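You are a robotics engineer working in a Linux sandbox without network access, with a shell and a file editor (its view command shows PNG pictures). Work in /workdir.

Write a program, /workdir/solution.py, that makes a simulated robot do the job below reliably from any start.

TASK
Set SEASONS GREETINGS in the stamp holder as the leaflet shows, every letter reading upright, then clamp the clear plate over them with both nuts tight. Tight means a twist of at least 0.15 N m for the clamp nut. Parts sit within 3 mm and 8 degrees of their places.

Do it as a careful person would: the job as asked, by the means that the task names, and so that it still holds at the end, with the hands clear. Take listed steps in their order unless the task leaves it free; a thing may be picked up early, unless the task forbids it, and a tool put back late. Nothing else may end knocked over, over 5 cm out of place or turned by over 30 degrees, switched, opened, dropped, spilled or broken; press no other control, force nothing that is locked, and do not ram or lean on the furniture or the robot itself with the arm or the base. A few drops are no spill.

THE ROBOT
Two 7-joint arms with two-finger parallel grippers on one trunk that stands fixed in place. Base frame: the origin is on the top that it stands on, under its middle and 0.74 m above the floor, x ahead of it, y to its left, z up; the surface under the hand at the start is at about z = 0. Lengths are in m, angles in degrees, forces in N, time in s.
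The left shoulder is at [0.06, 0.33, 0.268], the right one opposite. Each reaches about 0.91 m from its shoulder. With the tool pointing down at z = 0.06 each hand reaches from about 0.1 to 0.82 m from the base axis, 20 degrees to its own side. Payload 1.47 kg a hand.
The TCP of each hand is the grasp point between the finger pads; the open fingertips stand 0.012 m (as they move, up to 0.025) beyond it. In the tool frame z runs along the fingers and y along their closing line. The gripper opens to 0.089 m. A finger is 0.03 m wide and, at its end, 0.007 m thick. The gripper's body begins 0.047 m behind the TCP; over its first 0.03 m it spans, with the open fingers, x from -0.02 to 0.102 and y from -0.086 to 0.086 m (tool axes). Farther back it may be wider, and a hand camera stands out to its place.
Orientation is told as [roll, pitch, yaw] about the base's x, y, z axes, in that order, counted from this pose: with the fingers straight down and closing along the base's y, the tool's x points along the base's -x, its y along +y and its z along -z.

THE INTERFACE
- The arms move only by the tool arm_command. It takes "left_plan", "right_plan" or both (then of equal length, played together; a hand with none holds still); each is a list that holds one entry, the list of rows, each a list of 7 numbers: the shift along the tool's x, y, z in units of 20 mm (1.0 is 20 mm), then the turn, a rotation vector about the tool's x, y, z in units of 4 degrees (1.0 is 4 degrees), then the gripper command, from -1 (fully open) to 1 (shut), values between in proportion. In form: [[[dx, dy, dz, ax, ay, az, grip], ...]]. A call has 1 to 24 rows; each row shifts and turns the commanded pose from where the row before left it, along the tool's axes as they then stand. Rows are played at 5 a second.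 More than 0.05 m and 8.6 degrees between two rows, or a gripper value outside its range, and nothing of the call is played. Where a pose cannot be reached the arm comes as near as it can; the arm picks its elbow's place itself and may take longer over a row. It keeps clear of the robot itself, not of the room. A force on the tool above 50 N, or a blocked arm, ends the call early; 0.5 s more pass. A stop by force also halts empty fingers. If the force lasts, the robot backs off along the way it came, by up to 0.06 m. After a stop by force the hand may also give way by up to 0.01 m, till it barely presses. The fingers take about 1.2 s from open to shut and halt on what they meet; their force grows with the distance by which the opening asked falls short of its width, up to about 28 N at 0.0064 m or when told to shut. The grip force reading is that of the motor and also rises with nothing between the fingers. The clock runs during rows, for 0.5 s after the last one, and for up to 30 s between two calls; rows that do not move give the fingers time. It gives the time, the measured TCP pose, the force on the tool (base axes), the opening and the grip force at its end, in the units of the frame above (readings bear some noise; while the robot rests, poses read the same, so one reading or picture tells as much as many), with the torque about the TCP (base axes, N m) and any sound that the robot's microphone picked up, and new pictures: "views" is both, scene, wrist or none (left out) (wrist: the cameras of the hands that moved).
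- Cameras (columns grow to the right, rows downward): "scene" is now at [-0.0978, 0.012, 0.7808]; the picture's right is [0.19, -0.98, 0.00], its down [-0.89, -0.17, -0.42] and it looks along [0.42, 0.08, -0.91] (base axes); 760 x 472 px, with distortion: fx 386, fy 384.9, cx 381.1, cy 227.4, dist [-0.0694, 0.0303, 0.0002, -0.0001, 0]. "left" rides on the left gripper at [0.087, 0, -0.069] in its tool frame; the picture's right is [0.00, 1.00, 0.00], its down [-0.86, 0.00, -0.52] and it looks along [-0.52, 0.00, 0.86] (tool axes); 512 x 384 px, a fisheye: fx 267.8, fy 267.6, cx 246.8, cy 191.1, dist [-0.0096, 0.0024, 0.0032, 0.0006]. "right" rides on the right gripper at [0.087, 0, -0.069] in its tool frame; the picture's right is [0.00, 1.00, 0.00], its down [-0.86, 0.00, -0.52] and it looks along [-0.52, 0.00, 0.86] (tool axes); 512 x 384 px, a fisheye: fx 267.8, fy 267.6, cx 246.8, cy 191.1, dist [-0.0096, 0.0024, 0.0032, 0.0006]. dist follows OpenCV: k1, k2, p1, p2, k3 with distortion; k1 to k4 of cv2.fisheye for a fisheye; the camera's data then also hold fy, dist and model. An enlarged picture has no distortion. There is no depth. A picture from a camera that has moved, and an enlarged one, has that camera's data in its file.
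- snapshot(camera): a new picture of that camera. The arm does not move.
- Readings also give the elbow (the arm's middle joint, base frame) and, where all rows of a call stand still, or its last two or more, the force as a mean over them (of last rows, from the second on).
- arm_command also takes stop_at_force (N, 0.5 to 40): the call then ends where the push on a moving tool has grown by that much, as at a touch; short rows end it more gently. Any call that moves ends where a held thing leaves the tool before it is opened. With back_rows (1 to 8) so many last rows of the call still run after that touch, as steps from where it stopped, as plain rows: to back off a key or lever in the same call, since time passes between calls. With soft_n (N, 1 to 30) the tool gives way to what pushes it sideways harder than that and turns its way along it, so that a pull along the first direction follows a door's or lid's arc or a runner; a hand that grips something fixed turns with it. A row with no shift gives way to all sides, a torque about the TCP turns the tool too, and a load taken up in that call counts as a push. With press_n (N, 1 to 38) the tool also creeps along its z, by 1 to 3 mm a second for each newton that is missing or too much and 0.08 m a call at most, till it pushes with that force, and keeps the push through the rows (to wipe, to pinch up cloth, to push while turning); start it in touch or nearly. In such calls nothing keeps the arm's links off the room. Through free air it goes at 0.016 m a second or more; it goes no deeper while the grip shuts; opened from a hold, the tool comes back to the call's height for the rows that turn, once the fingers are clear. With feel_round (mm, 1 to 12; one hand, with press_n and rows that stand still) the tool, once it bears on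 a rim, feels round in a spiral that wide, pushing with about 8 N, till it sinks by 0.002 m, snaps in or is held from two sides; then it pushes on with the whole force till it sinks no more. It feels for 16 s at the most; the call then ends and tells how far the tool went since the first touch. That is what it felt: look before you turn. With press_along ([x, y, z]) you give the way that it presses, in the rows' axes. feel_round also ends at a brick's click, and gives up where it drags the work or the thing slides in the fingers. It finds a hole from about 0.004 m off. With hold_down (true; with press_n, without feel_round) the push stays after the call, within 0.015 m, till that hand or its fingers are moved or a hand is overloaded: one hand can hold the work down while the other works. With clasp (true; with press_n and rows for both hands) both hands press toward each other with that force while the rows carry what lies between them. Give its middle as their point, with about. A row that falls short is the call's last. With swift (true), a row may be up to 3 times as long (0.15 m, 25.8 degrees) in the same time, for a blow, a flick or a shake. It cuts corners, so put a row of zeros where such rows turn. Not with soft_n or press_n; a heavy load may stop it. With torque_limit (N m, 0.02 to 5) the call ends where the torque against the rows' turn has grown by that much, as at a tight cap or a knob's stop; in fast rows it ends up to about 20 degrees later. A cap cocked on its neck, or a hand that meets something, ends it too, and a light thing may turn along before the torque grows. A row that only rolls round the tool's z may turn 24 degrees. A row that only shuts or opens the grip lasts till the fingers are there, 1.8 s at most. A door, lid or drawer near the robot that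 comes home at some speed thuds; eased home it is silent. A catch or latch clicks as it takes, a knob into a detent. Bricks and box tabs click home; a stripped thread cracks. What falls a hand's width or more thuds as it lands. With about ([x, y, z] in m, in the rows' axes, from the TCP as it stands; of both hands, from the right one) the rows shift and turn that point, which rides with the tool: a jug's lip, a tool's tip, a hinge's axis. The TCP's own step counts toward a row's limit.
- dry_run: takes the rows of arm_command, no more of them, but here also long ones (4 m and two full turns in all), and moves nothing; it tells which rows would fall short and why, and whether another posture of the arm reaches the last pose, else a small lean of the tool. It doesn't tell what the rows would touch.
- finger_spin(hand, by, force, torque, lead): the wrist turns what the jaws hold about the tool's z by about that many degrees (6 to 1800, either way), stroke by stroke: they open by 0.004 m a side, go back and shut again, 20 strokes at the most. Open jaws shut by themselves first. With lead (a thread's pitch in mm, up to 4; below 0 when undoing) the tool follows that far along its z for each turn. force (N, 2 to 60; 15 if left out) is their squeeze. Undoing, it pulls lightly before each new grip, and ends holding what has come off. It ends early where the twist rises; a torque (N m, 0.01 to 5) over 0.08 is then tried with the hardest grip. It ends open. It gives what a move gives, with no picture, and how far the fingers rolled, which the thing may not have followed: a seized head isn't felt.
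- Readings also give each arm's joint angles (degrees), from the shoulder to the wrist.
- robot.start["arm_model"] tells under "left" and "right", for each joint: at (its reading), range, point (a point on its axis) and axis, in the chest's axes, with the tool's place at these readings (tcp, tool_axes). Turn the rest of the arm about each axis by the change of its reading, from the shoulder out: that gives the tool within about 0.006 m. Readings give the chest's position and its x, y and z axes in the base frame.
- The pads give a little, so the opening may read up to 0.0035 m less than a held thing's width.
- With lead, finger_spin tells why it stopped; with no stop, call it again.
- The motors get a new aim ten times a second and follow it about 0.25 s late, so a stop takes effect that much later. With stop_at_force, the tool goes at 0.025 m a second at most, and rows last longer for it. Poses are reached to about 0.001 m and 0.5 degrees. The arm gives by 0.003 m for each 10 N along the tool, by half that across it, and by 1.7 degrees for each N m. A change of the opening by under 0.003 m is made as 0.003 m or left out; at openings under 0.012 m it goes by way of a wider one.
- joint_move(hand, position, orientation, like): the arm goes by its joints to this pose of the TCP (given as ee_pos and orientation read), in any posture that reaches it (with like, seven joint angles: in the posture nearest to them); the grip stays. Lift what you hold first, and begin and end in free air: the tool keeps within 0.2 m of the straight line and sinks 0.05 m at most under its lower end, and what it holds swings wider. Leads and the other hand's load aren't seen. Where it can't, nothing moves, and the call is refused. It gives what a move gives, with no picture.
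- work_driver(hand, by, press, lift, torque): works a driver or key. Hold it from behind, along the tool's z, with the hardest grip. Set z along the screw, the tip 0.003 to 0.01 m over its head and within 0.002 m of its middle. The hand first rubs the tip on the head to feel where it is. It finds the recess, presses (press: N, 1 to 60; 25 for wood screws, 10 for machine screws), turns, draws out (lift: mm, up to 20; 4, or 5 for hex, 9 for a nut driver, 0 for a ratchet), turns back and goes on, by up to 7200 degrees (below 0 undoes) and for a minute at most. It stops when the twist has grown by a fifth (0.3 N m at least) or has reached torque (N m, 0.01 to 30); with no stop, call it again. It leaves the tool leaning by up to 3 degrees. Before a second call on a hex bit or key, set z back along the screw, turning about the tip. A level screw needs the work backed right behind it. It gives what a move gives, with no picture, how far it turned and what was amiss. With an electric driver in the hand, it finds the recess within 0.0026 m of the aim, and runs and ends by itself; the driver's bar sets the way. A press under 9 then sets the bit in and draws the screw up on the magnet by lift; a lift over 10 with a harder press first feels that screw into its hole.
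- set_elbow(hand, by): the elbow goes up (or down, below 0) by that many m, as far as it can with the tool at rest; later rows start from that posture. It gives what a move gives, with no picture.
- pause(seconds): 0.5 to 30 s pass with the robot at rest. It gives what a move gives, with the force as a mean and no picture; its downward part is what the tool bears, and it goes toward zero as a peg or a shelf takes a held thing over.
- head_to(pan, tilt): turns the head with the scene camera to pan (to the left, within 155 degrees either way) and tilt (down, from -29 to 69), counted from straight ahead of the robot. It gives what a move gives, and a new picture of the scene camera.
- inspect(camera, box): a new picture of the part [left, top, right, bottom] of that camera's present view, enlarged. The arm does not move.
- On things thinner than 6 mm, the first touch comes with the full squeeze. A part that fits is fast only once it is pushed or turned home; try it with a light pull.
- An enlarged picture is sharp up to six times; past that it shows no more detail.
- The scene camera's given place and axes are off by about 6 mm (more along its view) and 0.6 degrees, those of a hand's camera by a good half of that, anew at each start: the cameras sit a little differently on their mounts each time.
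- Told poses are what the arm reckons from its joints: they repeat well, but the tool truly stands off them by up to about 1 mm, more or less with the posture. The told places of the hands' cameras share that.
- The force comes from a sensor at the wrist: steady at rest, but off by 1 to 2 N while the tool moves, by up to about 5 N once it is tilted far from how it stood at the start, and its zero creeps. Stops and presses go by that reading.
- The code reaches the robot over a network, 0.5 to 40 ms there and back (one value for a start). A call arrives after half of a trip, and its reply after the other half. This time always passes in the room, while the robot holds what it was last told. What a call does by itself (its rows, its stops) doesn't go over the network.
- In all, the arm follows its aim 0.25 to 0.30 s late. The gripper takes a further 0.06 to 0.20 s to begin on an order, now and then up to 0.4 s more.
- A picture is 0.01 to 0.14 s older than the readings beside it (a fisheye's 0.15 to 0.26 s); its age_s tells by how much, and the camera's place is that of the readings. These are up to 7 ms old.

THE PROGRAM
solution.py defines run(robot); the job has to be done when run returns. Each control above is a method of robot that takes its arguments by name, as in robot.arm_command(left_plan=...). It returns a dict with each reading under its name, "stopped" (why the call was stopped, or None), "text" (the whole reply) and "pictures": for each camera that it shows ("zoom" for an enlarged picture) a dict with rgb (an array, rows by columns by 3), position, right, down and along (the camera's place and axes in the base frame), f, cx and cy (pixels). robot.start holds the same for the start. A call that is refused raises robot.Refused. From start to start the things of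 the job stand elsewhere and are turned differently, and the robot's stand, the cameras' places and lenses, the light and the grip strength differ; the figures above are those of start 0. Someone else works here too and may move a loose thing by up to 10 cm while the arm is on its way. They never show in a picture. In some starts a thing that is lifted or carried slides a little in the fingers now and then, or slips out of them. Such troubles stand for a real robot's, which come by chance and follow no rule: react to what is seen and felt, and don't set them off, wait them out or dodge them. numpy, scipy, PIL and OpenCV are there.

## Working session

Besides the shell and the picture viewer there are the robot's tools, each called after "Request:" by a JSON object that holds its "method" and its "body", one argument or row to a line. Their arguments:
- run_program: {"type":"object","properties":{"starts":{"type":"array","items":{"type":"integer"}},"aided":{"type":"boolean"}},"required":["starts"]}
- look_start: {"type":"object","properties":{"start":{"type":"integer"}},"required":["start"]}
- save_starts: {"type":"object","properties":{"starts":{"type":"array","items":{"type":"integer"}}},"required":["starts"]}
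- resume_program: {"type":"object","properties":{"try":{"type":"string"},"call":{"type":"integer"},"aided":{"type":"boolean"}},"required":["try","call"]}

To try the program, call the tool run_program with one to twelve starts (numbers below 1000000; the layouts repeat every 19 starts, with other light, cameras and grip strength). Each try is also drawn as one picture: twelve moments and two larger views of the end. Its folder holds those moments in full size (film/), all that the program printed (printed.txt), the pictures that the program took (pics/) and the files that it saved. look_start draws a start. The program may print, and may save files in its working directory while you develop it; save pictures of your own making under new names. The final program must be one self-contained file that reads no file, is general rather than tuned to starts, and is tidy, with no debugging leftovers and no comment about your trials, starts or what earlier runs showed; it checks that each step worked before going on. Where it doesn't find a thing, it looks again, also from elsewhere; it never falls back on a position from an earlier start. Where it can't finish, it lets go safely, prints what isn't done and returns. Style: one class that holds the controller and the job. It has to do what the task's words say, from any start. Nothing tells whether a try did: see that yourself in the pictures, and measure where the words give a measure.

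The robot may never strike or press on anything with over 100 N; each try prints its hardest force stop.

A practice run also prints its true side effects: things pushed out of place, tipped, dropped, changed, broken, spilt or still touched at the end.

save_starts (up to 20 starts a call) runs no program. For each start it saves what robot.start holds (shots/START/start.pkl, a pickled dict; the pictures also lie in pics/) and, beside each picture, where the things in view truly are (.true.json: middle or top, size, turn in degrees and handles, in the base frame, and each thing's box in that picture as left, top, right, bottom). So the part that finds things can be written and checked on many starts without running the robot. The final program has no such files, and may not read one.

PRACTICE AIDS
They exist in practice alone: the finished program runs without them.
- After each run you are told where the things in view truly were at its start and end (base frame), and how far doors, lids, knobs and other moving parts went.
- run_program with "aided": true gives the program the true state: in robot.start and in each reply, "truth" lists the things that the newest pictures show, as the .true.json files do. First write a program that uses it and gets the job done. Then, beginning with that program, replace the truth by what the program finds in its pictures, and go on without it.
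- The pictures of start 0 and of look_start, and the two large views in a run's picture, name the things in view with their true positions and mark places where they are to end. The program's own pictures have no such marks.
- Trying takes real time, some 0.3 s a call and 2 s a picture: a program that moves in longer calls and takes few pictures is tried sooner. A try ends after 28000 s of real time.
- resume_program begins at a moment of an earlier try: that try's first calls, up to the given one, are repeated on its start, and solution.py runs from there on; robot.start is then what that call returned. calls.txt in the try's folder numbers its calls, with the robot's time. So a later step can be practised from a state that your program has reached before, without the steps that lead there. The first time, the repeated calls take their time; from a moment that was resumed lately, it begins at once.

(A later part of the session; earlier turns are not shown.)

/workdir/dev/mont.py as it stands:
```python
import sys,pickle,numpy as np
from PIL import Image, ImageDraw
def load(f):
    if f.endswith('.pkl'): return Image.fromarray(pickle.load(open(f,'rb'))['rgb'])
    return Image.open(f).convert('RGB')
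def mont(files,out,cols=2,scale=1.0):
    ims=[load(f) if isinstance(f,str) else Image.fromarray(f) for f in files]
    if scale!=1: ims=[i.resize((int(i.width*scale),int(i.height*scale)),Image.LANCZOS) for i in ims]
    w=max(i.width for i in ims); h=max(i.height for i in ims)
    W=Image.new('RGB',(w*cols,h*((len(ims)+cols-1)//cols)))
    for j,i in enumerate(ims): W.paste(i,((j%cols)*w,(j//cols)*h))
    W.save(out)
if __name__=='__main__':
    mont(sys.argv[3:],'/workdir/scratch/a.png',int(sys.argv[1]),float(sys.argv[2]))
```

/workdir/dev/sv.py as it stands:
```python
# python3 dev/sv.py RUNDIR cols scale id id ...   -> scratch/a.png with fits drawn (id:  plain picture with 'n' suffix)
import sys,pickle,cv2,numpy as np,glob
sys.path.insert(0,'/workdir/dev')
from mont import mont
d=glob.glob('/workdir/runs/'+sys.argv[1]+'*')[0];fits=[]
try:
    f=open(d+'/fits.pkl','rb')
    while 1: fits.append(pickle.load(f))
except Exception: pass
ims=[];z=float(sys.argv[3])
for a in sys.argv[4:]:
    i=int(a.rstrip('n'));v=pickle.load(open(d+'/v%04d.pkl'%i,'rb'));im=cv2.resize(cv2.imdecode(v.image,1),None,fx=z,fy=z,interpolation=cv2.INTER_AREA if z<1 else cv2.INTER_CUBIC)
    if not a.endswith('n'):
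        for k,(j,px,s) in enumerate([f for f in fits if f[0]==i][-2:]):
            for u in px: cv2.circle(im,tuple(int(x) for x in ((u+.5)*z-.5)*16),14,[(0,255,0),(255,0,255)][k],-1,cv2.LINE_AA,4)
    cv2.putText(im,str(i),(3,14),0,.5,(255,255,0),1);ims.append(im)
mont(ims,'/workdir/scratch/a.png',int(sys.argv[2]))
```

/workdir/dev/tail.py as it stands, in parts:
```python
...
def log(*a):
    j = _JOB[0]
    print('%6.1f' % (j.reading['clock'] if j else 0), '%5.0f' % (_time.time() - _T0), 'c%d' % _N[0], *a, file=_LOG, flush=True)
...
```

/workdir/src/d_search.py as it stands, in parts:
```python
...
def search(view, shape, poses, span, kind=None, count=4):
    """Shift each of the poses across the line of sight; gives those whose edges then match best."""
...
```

```bash
cd /workdir; grep -n "" runs/035_start62/log.txt | sed -n '/^[0-9]*:\s*48[0-9]\./,$p' | cut -c1-230 | head -70; cat dev/tail.py
```

```text
458: 481.7   651 c345   glide left err [-0.   0.8 -1.7] [-0.1 -0.   0. ] z 101.6 F [0.3, -0.4, -0.3] w 26.0 
459: 481.7   652 c346     locate v346 sup 0.92 [318.22 -20.01  40.04] [ 0.5 -0.   0.5]
460: 481.7   652 c346     fit v346 sup 0.91 [318.22 -20.02  39.99] [ 0.  -0.   0.4]
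461: 481.7   652 c346 measure peg S [318.22 -20.02  39.99] [ 0.  -0.   0.4] tilt 0 
462: 483.8   653 c347   travel left [300. 380. 440.] [-11. -39.  -1. 115.   0. 104. -12.]
463: 483.8   659 c348 plan plate ('left', None, [239.0, -61.0, 18.0], 'tilt 0/0', [0.0, 0.0, 21.0], ('aside', [235.0, -135.0, 18.0], 0))
464: 490.9   662 c350   travel left [239. -61.  84.] [ 63.   6.   3. 136.  -0.  38.  66.]
465: 491.9   662 c351   glide left err [ 0.4 -0.1 -0.4] [-0.3  0.   0.1] z 83.6 F [0.2, -0.2, -0.1] w 34.1 
466: 491.9   663 c352     locate v352 sup 0.90 [238.68 -59.48  18.12] [-0.  -0.2 -0. ]
467: 491.9   663 c352     locate v352 sup 0.57 [238.72 -59.48  18.21] [-180.     0.    -0.4]
468: 491.9   664 c352     locate v352 sup 0.91 [239.33 -59.54  19.1 ] [ -1.1   0.2 120.3]
469: 491.9   664 c352     fit v352 sup 0.90 [238.59 -59.48  18.01] [ 0. -0. -0.]
470: 491.9   664 c352 measure nut None [238.59 -59.48  18.01] [ 0. -0. -0.] tilt 0 
471: 491.9   667 c352 plan plate ('left', None, [239.0, -59.0, 18.0], 'tilt 0/0', [0.0, 0.0, 21.0], ('aside', [235.0, -135.0, 18.0], 0))
472: 496.6   669 c353   glide left err [-0.1 -0.  -0.1] [-0.   0.  -0.4] z 60.9 F [0.3, -0.2, -0.3] w 34.1 
473: 498.6   671 c354   glide left err [ 0.1 -0.2 -0. ] [0.1 0.1 0.1] z 39.0 F [0.4, -0.5, -0.3] w 34.1 
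474: 501.4   674 c356   glide left err [-0.4  0.2  0. ] [ 0.  -0.1 -0. ] z 109.2 F [0.3, -0.4, -0.4] w 24.9 
475: 502.6   676 c357   travel left [ 235. -135.   89.] [ 70.  16.  -0. 121.   0.  43.  69.]
476: 504.0   677 c358   glide left err [0.2 0.1 0.3] [-0.1 -0.  -0.1] z 59.3 F [0.4, -0.3, -0.4] w 24.9 
477: 504.0   678 c359     fit v359 sup 0.88 [ 235.08 -134.05   38.64] [-0.   0.2 -0. ]
478: 504.0   678 c359 held shift [-0.13 -0.45 -0.32] [ 0.1 -0.2 -0. ] goal [0. 0. 0.] 
479: 505.1   679 c360   glide left err [ 0.1 -0.3  0.3] [ 0.   0.2 -0.1] z 42.9 F [0.5, 0.0, -0.4] w 24.9 
480: 506.5   681 c361   stopped arm_command stopped in row 4 (left hand): the force on the tool changed  [[0.5, -0.6, -0.1], [-0.5, 0.2, 0.3]]
481: 506.5   681 c361   glide left err [-0.2 -0.5  2. ] [ 0.  -0.3  0. ] z 39.1 F [0.5, -0.6, -0.1] w 24.9 STOP
482: 509.0   683 c363   glide left err [0.5 0.1 0. ] [ 0. -0. -0.] z 84.0 F [0.3, -0.4, -0.4] w 34.1 
483: 509.0   684 c364     locate v364 sup 0.89 [ 235.08 -135.17   18.22] [-0.1 -0.2 -0. ]
484: 509.0   684 c364     locate v364 sup 0.55 [ 235.1  -135.17   18.27] [179.8  -0.    0.3]
485: 509.0   685 c364     locate v364 sup 0.90 [ 235.44 -135.17   18.74] [-0.8 -0.3 95.2]
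486: 509.0   685 c364     fit v364 sup 0.90 [ 234.94 -135.16   18.03] [-0. -0. -0.]
487: 509.0   685 c364 measure nut None [ 234.94 -135.16   18.03] [-0. -0. -0.] tilt 0 
488: 509.0   689 c364 plan plate ('left', None, [190.0, -24.0, 18.0], 'tilt 0/0', [8.0, -0.0, 21.0], ('aside', [425.0, 46.0, 18.0], 0))
489: 513.8   692 c365   travel left [182. -24.  84.] [ 69.  -3.   2. 148.   0.  36.  71.]
490: 514.8   693 c366   glide left err [-0.1 -0.1 -0.5] [ 0.2 -0.  -0.3] z 83.5 F [0.1, -0.2, -0.3] w 34.1 
491: 514.8   694 c367     locate v367 sup 0.88 [190.18 -22.79  18.9 ] [-0.2 -0.6 -0. ]
492: 514.8   694 c367     locate v367 sup 0.55 [190.36 -22.84  19.21] [180.  -0.   1.]
493: 514.8   695 c367     locate v367 sup 0.91 [190.41 -22.83  19.22] [ -2.1   0.7 153.5]
494: 514.8   695 c367     fit v367 sup 0.85 [189.71 -22.74  18.11] [ 0. -0. -0.]
495: 514.8   695 c367 measure nut None [189.71 -22.74  18.11] [ 0. -0. -0.] tilt 0 
496: 514.8   698 c367 plan plate ('left', None, [190.0, -23.0, 18.0], 'tilt 0/0', [0.0, 0.0, 21.0], ('aside', [425.0, 46.0, 18.0], 0))
497: 519.9   701 c368   glide left err [0.2 0.5 0.2] [-0.3  0.   0.2] z 61.3 F [0.2, -0.3, 0.0] w 34.1 
498: 521.9   702 c369   glide left err [ 0.1 -0.5 -0.6] [0.2 0.  0.2] z 38.5 F [0.2, -0.4, -0.2] w 34.1 
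499: 524.8   706 c371   glide left err [-0.4  0.1 -0.3] [ 0. -0. -0.] z 108.2 F [0.2, -0.2, -0.6] w 24.9 
500: 527.8   711 c374   travel left [425.  45.  88.] [ 38.  11.  -0. 128.   0.  41.  98.]
501: 528.9   713 c375   glide left err [ 0.  -0.2 -0.5] [ 0.1 -0.2 -0.1] z 57.9 F [0.1, -0.5, -0.1] w 24.9 
502: 528.9   714 c376     fit v376 sup 0.92 [424.7   45.49  37.64] [ 0.  -0.5 60. ]
503: 528.9   714 c376 held shift [-0.15 -0.37 -0.12] [-0.1  0.2  0. ] goal [0. 0. 0.] 
504: 530.1   715 c377   glide left err [-0.3 -0.4  0.2] [-0.2 -0.4 -0.1] z 42.5 F [0.3, -0.1, -0.3] w 24.9 
505: 531.5   717 c378   stopped arm_command stopped in row 4 (left hand): the force on the tool changed  [[0.2, -0.2, -0.1], [-0.5, 0.4, 0.2]]
506: 531.5   717 c378   glide left err [-0.1 -0.3  1.7] [-0.2  0.2 -0.1] z 38.5 F [0.2, -0.2, -0.1] w 24.9 STOP
507: 533.8   720 c380   glide left err [ 0.1  0.4 -0.5] [-0.  -0.1  0. ] z 82.9 F [0.2, -0.4, -0.7] w 34.8 
508: 533.8   721 c381     locate v381 sup 0.83 [425.4   45.42  18.76] [ 0.3 -0.6 -0. ]
509: 533.8   721 c381     locate v381 sup 0.51 [425.46  45.47  18.82] [-179.9    0.    -0.4]
510: 533.8   721 c381     locate v381 sup 0.89 [425.57  45.67  19.2 ] [  1.4  -1.2 -56.1]
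511: 533.8   721 c381     fit v381 sup 0.79 [425.17  45.09  18.16] [-0.  -0.  59.9]
512: 533.8   721 c381 measure nut None [425.17  45.09  18.16] [-0.  -0.  59.9] tilt 0 
513: 533.8   722 c381 plan plate ('left', None, [133.0, 142.0, 15.0], 'tilt 10/8', [1.4, -0.0, 32.4], ('aside', [230.0, 60.0, 22.0], 0))
514: 538.2   725 c383   travel left [127. 131.  92.] [ 76. -36.   2. 171.  -7.  52.   3.]
515: 539.2   725 c384   glide left err [ 0.1 -0.1  0.2] [ 0.3 -0.1  0.2] z 92.1 F [0.5, -0.5, -0.4] w 27.9 
516: 539.2   728 c385     locate v385 sup 0.46 [134.92 142.54  11.21] [-0.3 -5.2 11.3]
517: 539.2   728 c385 MISHAP in measure a plate is not where it was seen
518: 539.2   728 c385 RECOVER holds False
519: 542.1   729 c386   glide left err [0.1 0.2 0.3] [-0.1 -0.   0. ] z 136.7 F [0.3, -0.1, -0.5] w 27.9 
520: 544.6   731 c387   travel left [300. 380. 440.] [-11. -39.  -0. 115.  -0. 104. -12.]
521: 544.6   751 c396 survey nut(235,-136,18) nut(426,45,18) plate(132,141,18 t6)
522: 544.6   758 c397     read E 0.89 [-1.6  0.6] 0
523: 544.6   759 c397 plan plate ('left', None, [132.0, 141.0, 18.0], 'tilt 10/8', [1.4, -0.0, 32.4], ('aside', [230.0, 60.0, 22.0], 0))
524: 559.0   761 c398   travel left [126. 130.  95.] [ 76. -35.   2. 170.  -7.  53.   4.]
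525: 560.0   762 c399   glide left err [-0.3  0.1  0.4] [-0.1  0.1  0.1] z 95.0 F [0.5, -0.1, -0.6] w 27.9 
526: 560.0   764 c400     locate v400 sup 0.36 [134.74 143.48  14.05] [ 5.9 -5.  11.3]
527: 560.0   764 c400 MISHAP in measure a plate is not where it was seen
# ---- development only
import time as _time, pickle as _pickle, json as _json, os as _os
np.set_printoptions(precision=2, suppress=True, linewidth=200)
_LOG = open('log.txt', 'w'); _N = [0]; _T0 = _time.time(); _JOB = [None]; _VIEWS = {}
def log(*a):
    j = _JOB[0]
    print('%6.1f' % (j.reading['clock'] if j else 0), '%5.0f' % (_time.time() - _T0), 'c%d' % _N[0], *a, file=_LOG, flush=True)
def ps(p): return '%s %s' % (np.round(p[:3, 3], 2), np.round(rotation_vector(p), 1))
def _wrap(name, after=None, before=None):
    f = getattr(StampJob, name, None)
    if f is None: return
    def g(self, *a, **k):
        _JOB[0] = self
        if before: before(self, *a, **k)
        try: r = f(self, *a, **k)
        except Mishap as e:
            if not getattr(e, 'told', 0): log('MISHAP in', name, e); e.told = 1
            raise
        if after: after(self, r, *a, **k)
        return r
    setattr(StampJob, name, g)
def _call(self, r, control, **k):
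    _N[0] += 1
    if r.get('stopped'): log('  stopped', control, r['stopped'][:60] if 'as much as was asked' in r['stopped'] else r['stopped'], [self.reading[h + '_ft_force'] for h in HANDS])
    if 'press_n' in k or control not in ('arm_command', 'inspect', 'joint_move', 'head_to', 'pause') or any(w in r['text'] for w in ('thud', 'crack', 'click', 'heard')): log('  text', ' | '.join(l for l in r['text'].split('\n') if not l.startswith(('left_', 'right_', 'chest', 'head pan', 'clock')))[:500])
    if r.get('truth'): self._truth = r['truth']
_wrap('call', _call)
def _look(self, v, camera, *a, **k):
    v.id = _N[0]
    _pickle.dump(SimpleNamespace(**{**vars(v), 'image': cv2.imencode('.jpg', v.image.astype(np.uint8), [1, 97])[1], 'camera': camera, 'tool': self.tool(camera) if camera in HANDS else None, 'jig': self.jig}), open('v%04d.pkl' % _N[0], 'wb'))
_wrap('look', _look)
def _glide(self, r, hand, target, **k):
    log('  glide', hand, 'err', np.round((self.tool(hand) - target)[:3, 3], 1), np.round(rotation_vector(self.tool(hand) @ inverse(target)), 1), 'z %.1f' % self.tool(hand)[2, 3], 'F', self.reading[hand + '_ft_force'], 'w %.1f' % self.width(hand), '' if r else 'STOP')
_wrap('glide', _glide)
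_wrap('travel', lambda self, r, hand, t: log('  travel', hand, np.round(t[:3, 3]), np.round(self.joints(hand))))
def _near(self, pose):
    tr = getattr(self, '_truth', None) or []
    if isinstance(tr, dict): tr = tr.get('things', [])
    c = moved(pose, (0, 0, -9.5))
    t = min(tr, key=lambda t: np.linalg.norm(np.array(t['centre']) * 1e3 - c), default=None)
    return '' if t is None else 'truth %s d%s yaw %s tilt %s' % (t['name'][-1], np.round(c - np.array(t['centre']) * 1e3, 1), t.get('yaw'), t.get('tilt'))
_wrap('measure', lambda self, r, hand, part: log('measure', part.kind, part.letter, ps(part.pose), 'tilt %.0f' % tilt(part.pose), _near(self, part.pose) if part.kind == 'peg' else ''))
_wrap('sight_held', lambda self, r, goal, *a: log('held', 'shift', ps(inverse(self.held.grip) @ self._g0), 'goal', np.round((r - goal)[:3, 3], 2), _near(self, self.tool(self.held.hand) @ inverse(self.held.grip))), lambda self, *a: setattr(self, '_g0', self.held.grip))
def _plan(self, p, place):
    log('plan', place.letter or place.kind, None if p is None else (p.hand, p.part.letter, np.round(p.part.pose[:3, 3]).tolist(), 'tilt %.0f/%.0f' % (180 - tilt(p.part.pose @ p.grip), 180 - tilt(p.goal @ p.grip)), np.round(inverse(p.grip)[:3, 3], 1).tolist(), 'FINAL' if p.place else ('aside', np.round(p.goal[:3, 3]).tolist(), round(float(tilt(p.goal))))))
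_wrap('plan_for', _plan)
_wrap('calibrate_hand', lambda self, r, hand: log('calib', hand, ps(self.mounts[hand]), 'jig', ps(r)))
_wrap('prepare', lambda self, r: log('prepared', ps(self.mounts['scene']), 'leaflet', ps(inverse(self.jig) @ self.leaflet @ inverse(LEAFLET_LEAN))))
_wrap('survey', lambda self, r: log('survey', ' '.join('%s(%.0f,%.0f,%.0f%s)' % (p.letter or p.kind, *p.pose[:3, 3], ' t%.0f' % tilt(p.pose) if tilt(p.pose) > 5 else '') for p in self.parts if not p.fixed)))
for _n in ('pick', 'put', 'fill', 'reach'): _wrap(_n)
_fit, _locate, _depth = fit_shape, locate, [0]
def _record(name, view, shape, r):
    if not _depth[0] and getattr(view, 'id', None) and view.image.shape[1] < 700:
        log('   ', name, 'v%d' % view.id, 'sup %.2f' % r[1], ps(r[0]))
        pts = seen_edges(shape, r[0], view.pose[:3, 3])[0]; pts = moved(r[0], pts)
        _pickle.dump((view.id, project(view, pts[shows(view, pts)]).astype(np.float32), r[1]), open('fits.pkl', 'ab'))
def fit_shape(view, shape, *a, **k):
    r = _fit(view, shape, *a, **k); _record('fit', view, shape, r); return r
def locate(view, shape, *a, **k):
    _depth[0] += 1
    try: r = _locate(view, shape, *a, **k)
    finally: _depth[0] -= 1
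    _record('locate', view, shape, r); return r
_init = StampJob.__init__
def _init2(self, robot):
    if 'arm_model' not in robot.start or len(robot.start.get('pictures') or {}) < 3:
        st = _pickle.load(open('/workdir/shots/0/start.pkl', 'rb'))
        class R:
            start = {**st, **{k: v for k, v in robot.pause(seconds=0.5).items() if k != 'pictures'}}
            def __getattr__(s, n): return getattr(robot, n)
        return _init(self, R())
    _init(self, robot)
StampJob.__init__ = _init2

def resumed(robot, run):
    import glob, re
    job = StampJob(robot); _JOB[0] = job
    D = glob.glob('/workdir/runs/%s*' % run)[0]
    if _os.path.exists(D + '/prepared.pkl'):
        job.mounts, job.jig, job.leaflet, job.lenses = _pickle.load(open(D + '/prepared.pkl', 'rb'))
    else:
        for f in sorted(glob.glob(D + '/v*.pkl'))[12:]:
            v = _pickle.load(open(f, 'rb')); job.jig = v.jig
            if v.tool is not None: job.mounts[v.camera] = inverse(v.tool @ HAND_CAMERA) @ v.pose
        a = [np.array(t.split(), float) for t in re.findall(r'\[(.*?)\]', [l for l in open(D + '/log.txt') if ' prepared ' in l][0])]
        job.mounts['scene'] = frame(a[0], a[1]); job.leaflet = job.jig @ frame(a[2], a[3]) @ LEAFLET_LEAN
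        job.lenses = {**job.lenses, **job.call('head_to', pan=0, tilt=62)['pictures']}
    _pickle.dump((job.mounts, job.jig, job.leaflet, job.lenses), open('prepared.pkl', 'wb')); job.prepared = True
    return job
def assume(job, count):
    for place in PLACES[:count]:
        job.parts.append(new_part(place.kind, job.jig @ place.pose, place.letter)); job.parts[-1].fixed = True
_wrap('prepare', lambda self, r: _pickle.dump((self.mounts, self.jig, self.leaflet, self.lenses), open('prepared.pkl', 'wb')))
_wrap('spin', lambda self, r, hand, by, **k: log('spin', hand, round(by), k, 'rolled', r, 'tool', ps(self.tool(hand)), 'T', self.reading[hand + '_torque'], 'F', self.reading[hand + '_ft_force']))
_wrap('recover', None, lambda self: log('RECOVER holds', self.holds()))
for _n in ('check_letters', 'tighten', 'work', 'insert'): _wrap(_n)
_wrap('work', lambda self, r: log('DONE'))
_rl = read_letter
def read_letter(view, face, pictures, span):
    r = _rl(view, face, pictures, span)
    if (span == 8 or pictures is LETTERS_SQUARE) and r[2] < 0.9 and tilt(face) < 8: log('    read', r[0], '%.2f' % r[2], np.round((r[1] - face)[:2, 3], 1), round(float(angle(r[1], face))))
    return r
ATTEMPTS = 10
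log('begin', _time.strftime('%H:%M:%S'))
```

View /workdir/runs/035_start62/film.png

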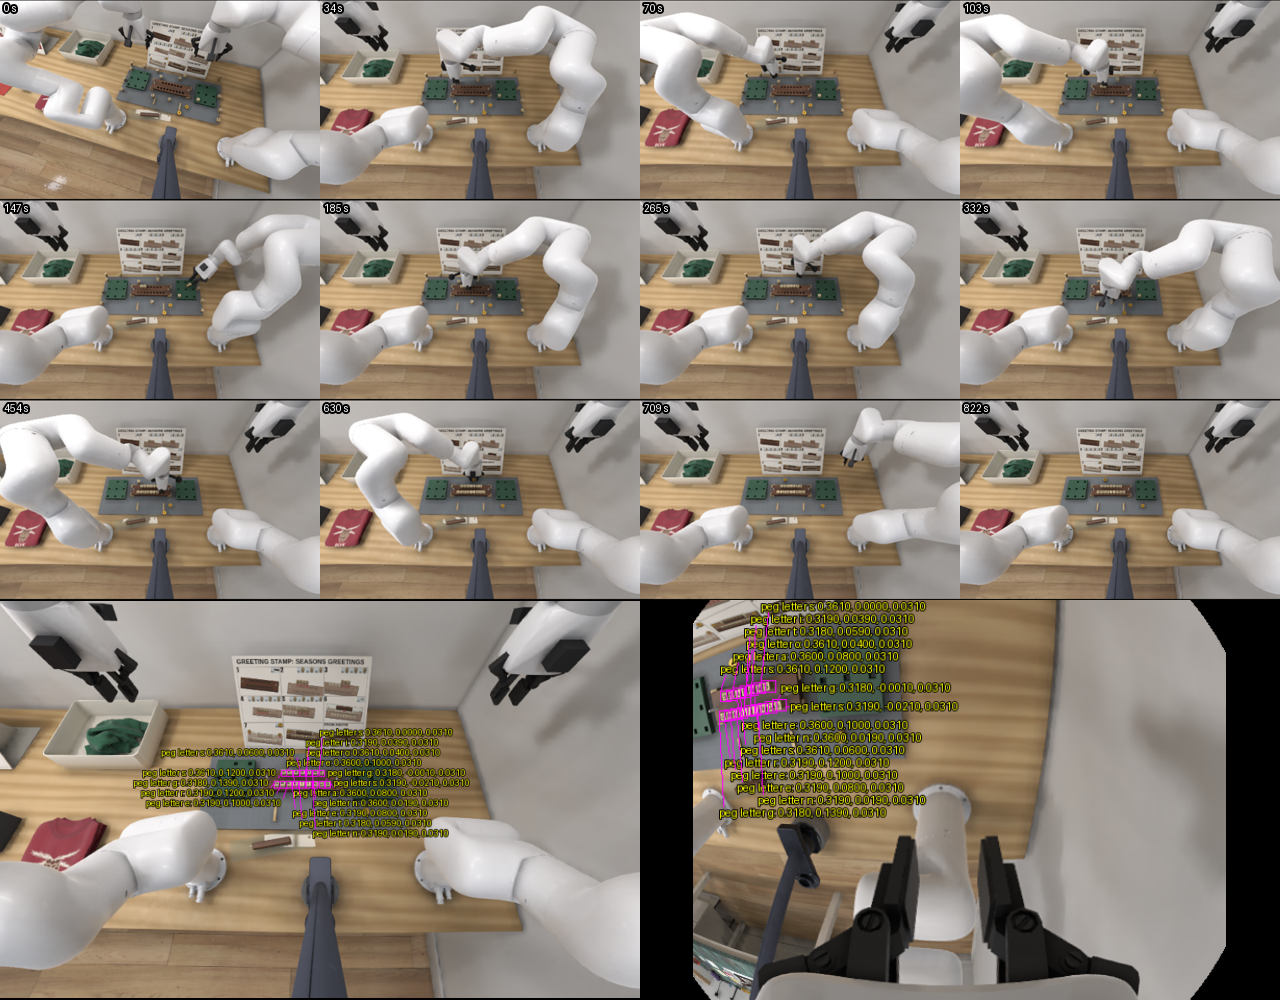

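```bash
cd /workdir; python3 dev/sv.py 035_start62 2 1.0 385 400 385n 415; grep -n "" runs/035_start62/log.txt | sed -n '528,600p' | cut -c1-200 | grep -v "glide\|travel"
```

```text
528: 560.0   764 c400 RECOVER holds False
531: 565.2   789 c411 survey nut(235,-136,18) nut(426,45,18) plate(132,141,19 t6)
532: 565.2   796 c412     read E 0.89 [-1.6  0.6] 0
533: 565.2   796 c412 plan plate ('left', None, [132.0, 141.0, 19.0], 'tilt 10/8', [1.4, -0.0, 32.4], ('aside', [230.0, 60.0, 22.0], 0))
536: 581.2   801 c415     locate v415 sup 0.48 [134.92 142.37  10.93] [-0.5 -5.2 11.3]
537: 581.2   801 c415 MISHAP in measure a plate is not where it was seen
538: 581.2   801 c415 RECOVER holds False
541: 586.1   823 c426 survey nut(235,-136,18) nut(426,45,18) plate(133,142,14 t7)
542: 586.1   829 c427     read E 0.89 [-1.6  0.6] 0
543: 586.1   829 c427 plan plate ('left', None, [133.0, 142.0, 14.0], 'tilt 13/15', [2.8, -0.0, 32.1], ('aside', [230.0, 60.0, 22.0], 0))
546: 600.8   835 c430     locate v430 sup 0.47 [134.94 142.19  11.31] [-0.4 -5.3 11.3]
547: 600.8   835 c430 MISHAP in measure a plate is not where it was seen
548: 600.8   835 c430 RECOVER holds False
551: 605.9   854 c441 survey nut(235,-136,18) nut(426,45,18) plate(500,-86,5 t17)
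552: 605.9   860 c442     read E 0.89 [-1.6  0.6] 0
553: 605.9   864 c442 plan plate ('left', None, [426.0, 45.0, 18.0], 'tilt 0/0', [0.0, 0.0, 21.0], ('aside', [425.0, 106.0, 18.0], 0))
556: 622.6   871 c446     locate v446 sup 0.88 [425.66  45.61  18.57] [-0.2 -0.3 -0. ]
557: 622.6   871 c446     locate v446 sup 0.57 [425.69  45.61  18.63] [179.8  -0.    0.5]
558: 622.6   871 c446     locate v446 sup 0.89 [426.36  45.57  19.64] [-0.7 -0.6 -0.6]
559: 622.6   871 c446     fit v446 sup 0.88 [425.36  45.63  18.11] [-0. -0. -0.]
560: 622.6   871 c446 measure nut None [425.36  45.63  18.11] [-0. -0. -0.] tilt 0 
561: 622.6   875 c446 plan plate ('left', None, [425.0, 46.0, 18.0], 'tilt 0/0', [0.0, 0.0, 21.0], ('aside', [425.0, 106.0, 18.0], 0))
567: 634.7   886 c453     fit v453 sup 0.89 [424.94 106.1   37.86] [ 0.1  0.6 -0. ]
568: 634.7   886 c453 held shift [ 0.39 -0.34 -0.05] [-0.  -0.7 -0. ] goal [0. 0. 0.] 
570: 637.3   889 c455   stopped arm_command stopped in row 4 (left hand): the force on the tool changed  [[0.4, -0.8, -0.3], [-0.6, 0.2, -0.1]]
573: 639.8   893 c458     locate v458 sup 0.89 [425.03 105.12  18.39] [-0.2 -0.3 -0. ]
574: 639.8   893 c458     locate v458 sup 0.56 [425.06 105.12  18.44] [179.8  -0.    0.5]
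575: 639.8   894 c458     locate v458 sup 0.90 [425.65 105.11  19.39] [-0.8 -0.  87.5]
576: 639.8   894 c458     fit v458 sup 0.88 [424.82 105.13  18.07] [-0. -0. -0.]
577: 639.8   894 c458 measure nut None [424.82 105.13  18.07] [-0. -0. -0.] tilt 0 
578: 639.8   894 c458 plan plate None
579: 639.8   894 c458 MISHAP in fill no hand gets a view of a plate
580: 639.8   894 c458 RECOVER holds False
583: 644.1   927 c469 survey nut(426,105,18) nut(235,-136,18) plate(501,-86,5 t17)
584: 644.1   937 c470     read E 0.89 [-1.6  0.6] 0
585: 644.1   937 c470 plan plate None
586: 644.1   937 c470 MISHAP in fill no hand gets a view of a plate
587: 644.1   937 c470 RECOVER holds False
598: 691.3  1000 c506     fit v497 sup 0.40 [316.48 138.72  37.  ] [ 0.  -0.  -0.5]
599: 691.3  1000 c506     fit v506 sup 0.40 [359.17 100.16  37.  ] [ 0.  -0.   0.3]
600: 691.3  1000 c506     fit v506 sup 0.49 [359.74 120.47  37.  ] [-0.  -0.  -0.6]
```

View /workdir/scratch/a.png

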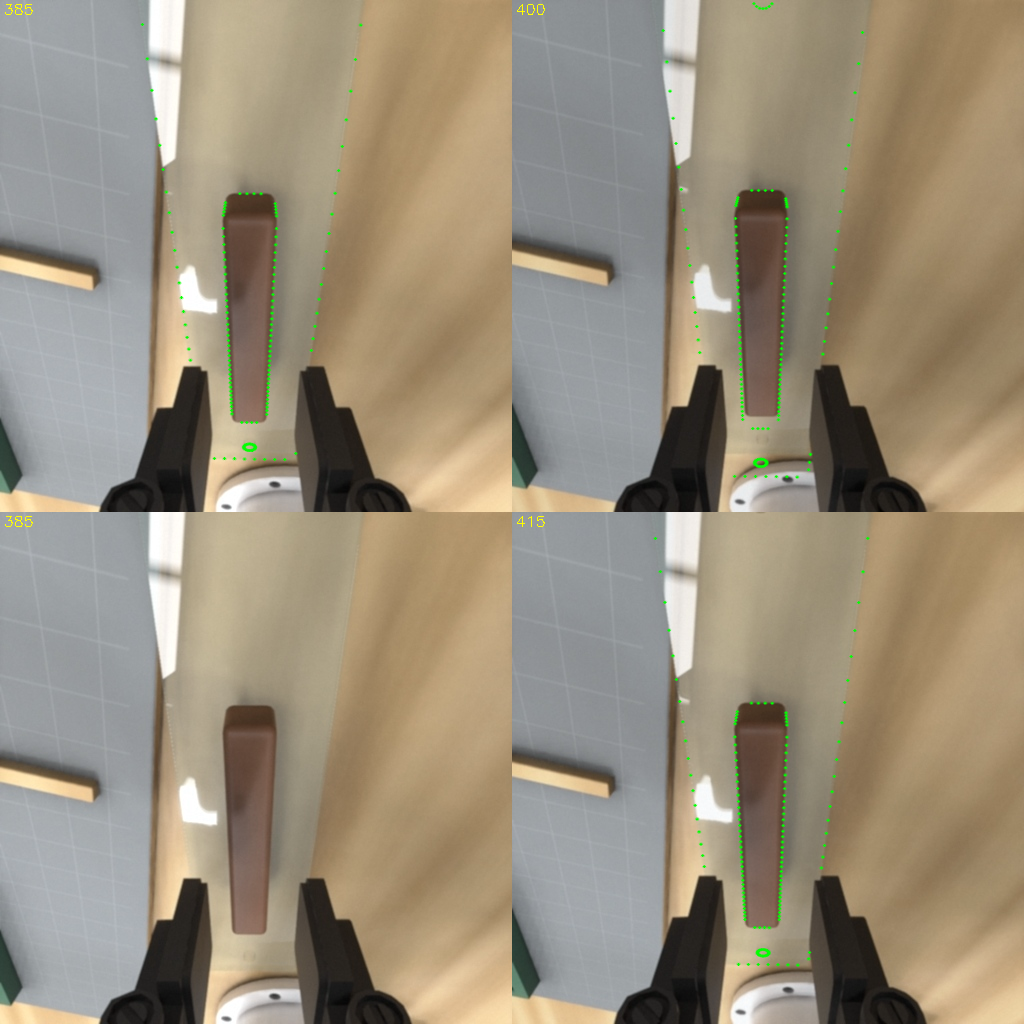

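```bash
cd /workdir; cat /tmp/p3.py; nproc; cat > /tmp/pl_collect.py <<'E'
import glob,re,pickle
out=[]
for d in sorted(glob.glob('/workdir/runs/03*')+glob.glob('/workdir/runs/029*')):
    try: L=open(d+'/log.txt').read().split('\n')
    except Exception: continue
    last=None
    for i,l in enumerate(L):
        if ' survey ' in l:
            m=re.search(r'plate\((-?\d+),(-?\d+),(-?\d+)',l); 
        if ('measure plate' in l) or ('a plate is not where' in l):
            m=re.search(r'v(\d+) sup (\S+) \[(.*?)\] \[(.*?)\]',L[i-1])
            if m: out.append((d.split('/')[-1],int(m[1]),float(m[2]),[float(x) for x in m[3].split()],[float(x) for x in m[4].split()]))
pickle.dump(out,open('/tmp/plates.pkl','wb'))
print(len(out))
for o in out:
    if o[2]<0.68: print(o)
E
python3 /tmp/pl_collect.py
```

```text
exec(open('/workdir/dev/off.py').read())
f=lambda p:'%s %s'%(p[:3,3],rotation_vector(p))
for run in sorted(glob.glob('/workdir/runs/03[0134]_*')):
    run=run.split('/')[-1]; L=open('/workdir/runs/%s/log.txt'%run).read().split('\n')
    for k,l in enumerate(L):
        if 'measure plate' in l and float(re.findall(r'-?\d+\.?\d*',l.split('None')[1])[2])>45:
            i=int(re.search(r' v(\d+)',L[k-1])[1]); v=view(run,i); g=v.jig@PLATE_PLACE.pose
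            p,s=find_plate(v,g); p2,s2=find_plate(v,raised(g,4))
            print(run,'%.2f'%s,f(inverse(g)@p),'%.2f'%s2,f(inverse(g)@p2),'was',L[k-1].split('sup')[1][:5])
2
66
('030_start10', 469, 0.66, [390.41, 114.29, 53.92], [0.1, -0.1, 0.3])
('030_start15', 416, 0.65, [213.24, 58.56, 13.79], [2.3, -3.5, -85.8])
('030_start18', 419, 0.57, [389.78, 61.01, 52.58], [-0.1, 2.5, 0.8])
('030_start5', 537, 0.56, [134.18, 141.11, 9.48], [-0.1, -5.4, 11.3])
('030_start5', 550, 0.58, [340.58, 60.77, 51.76], [-0.6, -0.4, -0.2])
('031_start26', 487, 0.43, [229.79, 9.08, 19.38], [-1.0, -0.7, 0.1])
('031_start26', 514, 0.39, [230.38, 6.75, 19.04], [-0.4, -0.9, 0.0])
('031_start26', 557, 0.52, [229.85, 5.74, 18.08], [-0.9, -0.4, 0.4])
('034_start60', 352, 0.46, [226.82, 64.13, 22.33], [-2.9, -8.0, -1.0])
('034_start60', 434, 0.35, [222.51, 68.04, 15.69], [-0.5, -5.4, -2.8])
('034_start60', 493, 0.27, [223.5, 69.12, 24.61], [0.0, -2.2, -0.4])
('034_start65', 374, 0.65, [390.22, 61.38, 54.16], [0.7, 0.3, -179.8])
('034_start71', 376, 0.63, [291.02, -39.7, 60.51], [0.1, 1.9, -0.1])
('034_start71', 378, 0.51, [290.97, -40.52, 54.13], [0.4, -0.2, -0.0])
('034_start74', 439, 0.61, [184.45, 69.29, 13.56], [-2.8, -2.4, 50.3])
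('035_start62', 385, 0.46, [134.92, 142.54, 11.21], [-0.3, -5.2, 11.3])
('035_start62', 400, 0.36, [134.74, 143.48, 14.05], [5.9, -5.0, 11.3])
('035_start62', 415, 0.48, [134.92, 142.37, 10.93], [-0.5, -5.2, 11.3])
('035_start62', 430, 0.47, [134.94, 142.19, 11.31], [-0.4, -5.3, 11.3])
('035_start62', 592, 0.44, [341.63, 55.63, 62.64], [4.0, -3.9, -0.3])
('035_start73', 304, 0.62, [213.63, 50.36, 15.76], [-3.2, -4.2, 18.3])
```

```bash
cd /workdir; for r in 035_start68 035_start79; do echo == $r; grep -n "" runs/$r/log.txt | grep -v "locate\|fit v" | awk '/MISHAP/&&!f{f=NR} {a[NR]=$0} END{for(i=f-9;i<f+14;i++)print a[i]}' | cut -c1-190; done
```

```text
== 035_start68
491: 533.9   707 c379   stopped arm_command stopped in row 6 (left hand): the force on the tool changed  [[-0.3, 0.1, 0.6], [0.5, 0.3, 0.9]]
492: 533.9   707 c379   glide left err [ 0.1 -0.2  7.7] [ 0.   0.3 -0.1] z 88.6 F [-0.3, 0.1, 0.6] w 24.8 STOP
493: 596.5   812 c380   text fingers rolled: 964.0 | strokes: 7
494: 596.5   812 c380 spin left 964 {} rolled 964.0 tool [339.2 120.2  85.8] [163.2 -75.4   0.6] T [0.08, -0.05, 0.0] F [-0.2, -0.5, 0.1]
495: 661.5   924 c381   text fingers rolled: 964.0 | strokes: 7
496: 661.5   924 c381 spin left 964 {} rolled 964.0 tool [339.3 120.   83. ] [  97.8 -151.1    0.6] T [0.0, -0.03, 0.02] F [-0.1, 0.0, 0.2]
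497: 664.2   927 c383   glide left err [ 0.1 -0.2  0.8] [-0.1  0.  -0. ] z 128.7 F [-0.3, -0.4, -0.1] w 34.9 
502: 664.2   929 c384 measure nut None [339.32 120.23  61.23] [-0.  -0.  14.9] tilt 0 
503: 664.2   935 c384 plan nut ('left', None, [171.0, 145.0, 13.0], 'tilt 53/7', [-8.0, 0.0, 21.0], ('aside', [235.0, -115.0, 18.0], 0))
504: 664.2   937 c384 MISHAP in travel the left hand has no free way
505: 664.2   941 c384 plan nut ('left', None, [171.0, 145.0, 13.0], 'tilt 53/7', [-8.0, 0.0, 21.0], ('aside', [235.0, -115.0, 18.0], 0))
506: 664.2   943 c384 MISHAP in travel the left hand has no free way
507: 664.2   948 c384 plan nut ('left', None, [171.0, 145.0, 13.0], 'tilt 53/7', [-8.0, 0.0, 21.0], ('aside', [235.0, -115.0, 18.0], 0))
508: 664.2   950 c384 MISHAP in travel the left hand has no free way
509: 664.2   955 c384 plan nut ('left', None, [171.0, 145.0, 13.0], 'tilt 53/7', [-8.0, 0.0, 21.0], ('aside', [235.0, -115.0, 18.0], 0))
510: 664.2   959 c384 MISHAP in travel the left hand has no free way
511: 664.2   965 c384 plan nut ('left', None, [171.0, 145.0, 13.0], 'tilt 53/7', [-8.0, 0.0, 21.0], ('aside', [235.0, -115.0, 18.0], 0))
512: 664.2   967 c384 MISHAP in travel the left hand has no free way
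513: 664.2   971 c384 plan nut ('left', None, [171.0, 145.0, 13.0], 'tilt 53/7', [-8.0, 0.0, 21.0], ('aside', [235.0, -115.0, 18.0], 0))
514: 664.2   974 c384 MISHAP in travel the left hand has no free way
515: 664.2   979 c384 plan nut ('left', None, [171.0, 145.0, 13.0], 'tilt 53/7', [-8.0, 0.0, 21.0], ('aside', [235.0, -115.0, 18.0], 0))
516: 664.2   981 c384 MISHAP in travel the left hand has no free way
517: 664.2   984 c384 plan nut ('left', None, [171.0, 145.0, 13.0], 'tilt 53/7', [-8.0, 0.0, 21.0], ('aside', [235.0, -115.0, 18.0], 0))
== 035_start79
478: 665.1   916 c379 spin left 897 {} rolled 897.0 tool [390.  170.6  84.3] [ 115.1 -136.4   -0.6] T [-0.02, 0.01, 0.0] F [0.1, 0.1, 0.0]
479: 668.0   919 c381   glide left err [-0.6  0.6  0.3] [-0. -0. -0.] z 129.6 F [0.0, 0.0, -0.1] w 34.4 
484: 668.0   921 c382 measure nut None [389.82 171.21  61.38] [  0.    0.  -14.7] tilt 0 
485: 668.0   923 c382 plan nut ('right', None, [220.0, 330.0, 13.0], 'tilt 2/60', [-8.0, -0.0, 23.5], ('aside', [305.0, 45.0, 21.0], 30))
486: 673.5   927 c384   travel left [300. 380. 440.] [-12. -40.  -0. 115.   0. 104. -12.]
487: 676.1   930 c385   travel right [215. 335.  81.] [ 76.  52.   1.  65.   1.  63. -58.]
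488: 677.1   930 c386   glide right err [-0.1  0.3  0.1] [-0.2 -0.3 -0. ] z 81.3 F [0.1, 0.1, 0.4] w 34.4 
492: 677.1   932 c387 measure nut None [217.93 334.87  12.54] [  25.5  -10.7 -118.5] tilt 23 
493: 677.1   935 c387 plan nut ('right', None, [218.0, 335.0, 13.0], 'tilt 8/15', [8.0, -0.0, 22.5], ('aside', [305.0, 45.0, 18.0], 0))
494: 683.8   940 c389 MISHAP in call joint_move was refused: it found no way there; nothing moved
495: 690.3   945 c391 MISHAP in call joint_move was refused: it found no way there; nothing moved
496: 699.4   952 c394 MISHAP in call joint_move was refused: it found no way there; nothing moved
497: 699.4   952 c394 MISHAP in call joint_move was refused: it found no way there; nothing moved
498: 702.4   955 c395 MISHAP in call joint_move was refused: it found no way there; nothing moved
499: 702.4   955 c395 MISHAP in travel the right hand has no free way
500: 702.4   960 c395 plan nut ('right', None, [218.0, 335.0, 13.0], 'tilt 8/15', [8.0, -0.0, 22.5], ('aside', [305.0, 45.0, 18.0], 0))
501: 702.4   963 c395 MISHAP in call joint_move was refused: it found no way there; nothing moved
502: 708.5   965 c396 MISHAP in call joint_move was refused: it found no way there; nothing moved
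503: 709.5   966 c397 MISHAP in call joint_move was refused: it found no way there; nothing moved
504: 710.6   967 c398 MISHAP in call joint_move was refused: it found no way there; nothing moved
505: 712.7   969 c399 MISHAP in call joint_move was refused: it found no way there; nothing moved
506: 712.7   969 c399 MISHAP in travel the right hand has no free way
507: 712.7   976 c399 plan nut ('right', None, [218.0, 335.0, 13.0], 'tilt 8/15', [8.0, -0.0, 22.5], ('aside', [305.0, 45.0, 18.0], 0))
```

```bash
cd /workdir; for r in 035_start68 035_start79; do echo == $r; grep -n "" runs/$r/log.txt | grep -v "locate\|fit v\|was refused" | awk '/MISHAP/&&!f{f=NR} {a[NR]=$0} END{for(i=f;i<=NR;i++)print a[i]}' | grep "plan\|survey\|measure\|RECOVER\| travel [lr]" | cut -c1-170 | awk '{k=$0; sub(/^[^c]*c[0-9]+/,"",k); if(k!=p)print; p=k}' | head -32; done; sed -n 388,396p runs/035_start79/calls.txt | cut -c1-330
```

```text
== 035_start68
505: 664.2   941 c384 plan nut ('left', None, [171.0, 145.0, 13.0], 'tilt 53/7', [-8.0, 0.0, 21.0], ('aside', [235.0, -115.0, 18.0], 0))
552: 664.2  1106 c384 RECOVER holds False
553: 696.3  1124 c385   travel left [300. 380. 440.] [-11. -39.  -1. 115.  -0. 104. -12.]
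554: 696.3  1149 c394 survey nut(170,146,13 t42)
555: 696.3  1162 c394 plan nut ('right', None, [170.0, 146.0, 13.0], 'tilt 3/45', [-11.0, 0.0, 22.5], ('aside', [205.0, 45.0, 18.0], 0))
556: 718.7  1176 c396   travel right [163. 145.  81.] [  75.   15.    2.  124.    4.   41. -103.]
561: 719.7  1178 c398 measure nut None [170.8  145.82  12.5 ] [ 26.5 -37.4 -74.2] tilt 43 
562: 719.7  1184 c398 plan nut ('right', None, [171.0, 146.0, 13.0], 'tilt 3/45', [-12.5, 0.0, 22.5], ('aside', [205.0, 45.0, 18.0], 0))
566: 732.0  1199 c403   travel right [210.  40.  92.] [  48.    4.    0.  145.   65.   51. -138.]
578: 738.3  1212 c410 measure nut None [205.49  44.83  17.9 ] [  -0.    -0.  -119.9] tilt 0 
579: 738.3  1212 c410 plan nut ('left', None, [205.0, 45.0, 18.0], 'tilt 0/0', [-0.0, 0.0, 21.5], 'FINAL')
580: 742.8  1216 c411   travel right [ 300. -350.  440.] [ -5. -40.   0. 116.   0. 104.  -5.]
581: 745.0  1218 c412   travel left [205.  45.  84.] [ 61. -14.   2. 158.   0.  35.  63.]
587: 746.0  1221 c414 measure nut None [204.72  45.5   18.05] [   0.   -0. -120.] tilt 0 
588: 746.0  1221 c414 plan nut ('right', None, [205.0, 45.0, 18.0], 'tilt 0/0', [-0.0, 0.0, 21.5], 'FINAL')
589: 749.2  1223 c415   travel left [300. 380. 440.] [-11. -39.  -0. 115.  -0. 104. -11.]
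590: 751.4  1226 c416   travel right [205.  46.  85.] [ 64.   2.   5. 142.  -0.  37.  69.]
596: 752.4  1228 c418 measure nut None [205.59  45.04  18.1 ] [   0.   -0. -120.] tilt 0 
597: 752.4  1228 c418 plan nut ('right', None, [206.0, 45.0, 18.0], 'tilt 0/0', [-0.0, 0.0, 21.5], 'FINAL')
601: 762.0  1238 c424   travel right [ 340. -100.  142.] [ 38. -14.   1. 146.   0.  47.  84.]
618: 893.5  1452 c433 measure nut None [ 339.28 -100.25   61.32] [  -0.    -0.  -165.2] tilt 0 
619: 896.8  1454 c434   travel right [ 300. -350.  440.] [ -4. -40.  -0. 115.  -0. 104.  -5.]
620: 898.8  1455 c435   travel left [339. 120. 128.] [ 35. -14.   2. 150.   0.  45.  37.]
626: 899.7  1458 c437 measure nut None [338.64 119.64  61.22] [ 0.  -0.  14.8] tilt 0 
632: 929.2  1506 c445   travel left [300. 380. 440.] [-11. -39.  -0. 115.  -0. 104. -11.]
633: 931.2  1508 c446   travel right [ 339. -100.  128.] [ 38. -12.   2. 148.   0.  44.  55.]
639: 932.2  1510 c448 measure nut None [ 339.44 -100.87   61.23] [  -0.    -0.  -164.8] tilt 0 
645: 960.9  1557 c456   travel right [ 300. -350.  440.] [ -4. -40.  -0. 115.  -0. 105.  -5.]
646: 962.8  1559 c457   travel left [339. 120. 128.] [ 35. -14.   2. 150.   0.  44.  37.]
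652: 963.8  1561 c459 measure nut None [339.19 119.32  61.03] [-0.  -0.  14.8] tilt 0 
659: 991.7  1608 c467   travel left [300. 380. 440.] [-11. -39.  -0. 115.  -0. 104. -11.]
660: 993.6  1610 c468   travel right [ 339. -101.  128.] [ 38. -12.   2. 148.   0.  44.  39.]
== 035_start79
500: 702.4   960 c395 plan nut ('right', None, [218.0, 335.0, 13.0], 'tilt 8/15', [8.0, -0.0, 22.5], ('aside', [305.0, 45.0, 18.0], 0))
655: 922.7  1257 c483 RECOVER holds False
656: 923.6  1258 c484   travel right [ 300. -350.  440.] [ -5. -40.   0. 115.  -0. 104.  -5.]
657: 923.6  1280 c493 survey nut(221,331,12 t91)
658: 923.6  1290 c493 plan nut ('right', None, [221.0, 331.0, 12.0], 'tilt 1/0', [0.0, -1.5, 23.5], ('aside', [250.0, 95.0, 22.0], 90))
659: 949.3  1304 c495   travel right [221. 331.  81.] [76. 52.  1. 63. -2. 65. 29.]
664: 950.3  1307 c497 measure nut None [219.77 334.95  13.22] [  25.6  -14.6 -113.9] tilt 25 
665: 950.3  1311 c497 plan nut ('right', None, [220.0, 335.0, 13.0], 'tilt 2/22', [11.0, -0.0, 22.5], ('aside', [427.0, -189.0, 35.0], 0))
666: 957.5  1315 c499   travel right [206. 335.  80.] [78. 52.  0. 64. -3. 64. 76.]
671: 958.5  1318 c501 measure nut None [219.67 333.9   13.72] [  25.   -15.7 -114.9] tilt 25 
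672: 958.5  1321 c501 plan nut ('right', None, [220.0, 334.0, 14.0], 'tilt 3/22', [8.0, -0.0, 23.5], ('aside', [427.0, -189.0, 35.0], 0))
676: 972.4  1333 c507   travel right [ 429. -189.  110.] [ 18.  12.  -1. 122.   7.  68.  13.]
688: 978.8  1343 c514 measure nut None [ 426.78 -188.46   34.87] [   0.    -0.  -119.5] tilt 0 
689: 978.8  1343 c514 plan nut ('right', None, [427.0, -188.0, 35.0], 'tilt 0/0', [-0.0, 0.0, 21.5], 'FINAL')
690: 981.0  1345 c515   travel right [ 427. -188.  101.] [ 21.  -3.   0. 143.   0.  40.  20.]
696: 982.0  1348 c517 measure nut None [ 425.65 -188.79   34.88] [   0.    -0.  -119.7] tilt 0 
697: 982.0  1348 c517 plan nut ('right', None, [426.0, -189.0, 35.0], 'tilt 0/0', [-0.0, 0.0, 21.5], 'FINAL')
701: 990.5  1357 c522   travel right [390. -50. 141.] [ 29.  -0.  12. 133.   0.  48.  40.]
718:1122.1  1567 c531 measure nut None [389.5  -49.58  61.08] [  -0.    -0.  -120.4] tilt 0 
719:1126.7  1569 c532   travel right [ 300. -350.  440.] [ -4. -40.  -0. 115.  -0. 104.  -5.]
720:1129.4  1571 c533   travel left [390. 171. 128.] [ 26. -11.   0. 147.   0.  44.  26.]
726:1130.4  1574 c535 measure nut None [388.88 170.16  61.23] [ -0.   -0.  -15.1] tilt 0 
732:1160.2  1620 c544   travel left [390. -50. 128.] [ 48.  13.   1. 118.  -0.  49.  19.]
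738:1161.2  1622 c546 measure nut None [389.09 -49.61  61.25] [  -0.    -0.  -120.3] tilt 0 
744:1192.0  1661 c556   travel left [389. 170. 128.] [ 27. -11.  -1. 147.  -0.  44.  26.]
750:1193.0  1664 c558 measure nut None [389.32 170.39  61.1 ] [ -0.   -0.  -14.7] tilt 0 
756:1233.6  1726 c568   travel left [389. -50. 128.] [ 48.  13.   1. 118.  -0.  49.  19.]
762:1234.5  1728 c570 measure nut None [389.38 -49.76  61.11] [   0.    -0.  -120.4] tilt 0 
768:1265.8  1775 c579   travel left [389. 170. 128.] [ 28. -11.  -3. 147.  -1.  44.  27.]
774:1266.8  1777 c581 measure nut None [389.86 170.56  60.97] [ -0.   -0.  -14.6] tilt 0 
777:1273.5  1786 c585   stopped arm_command stopped in row 5 (left hand): the torque grew by the amount asked; the commanded pose is now the measured one [[0.4, 0.3, 0.0]
781:1306.6  1841 c589   travel left [389. -50. 128.] [ 47.  13.   2. 118.  -1.  49.  34.]
388 681.3 s joint_move
389 683.8 s joint_move
390 686.7 s joint_move
391 690.3 s joint_move
392 693.9 s joint_move
393 696.6 s joint_move
394 699.4 s joint_move
395 702.4 s joint_move
396 708.5 s joint_move
```

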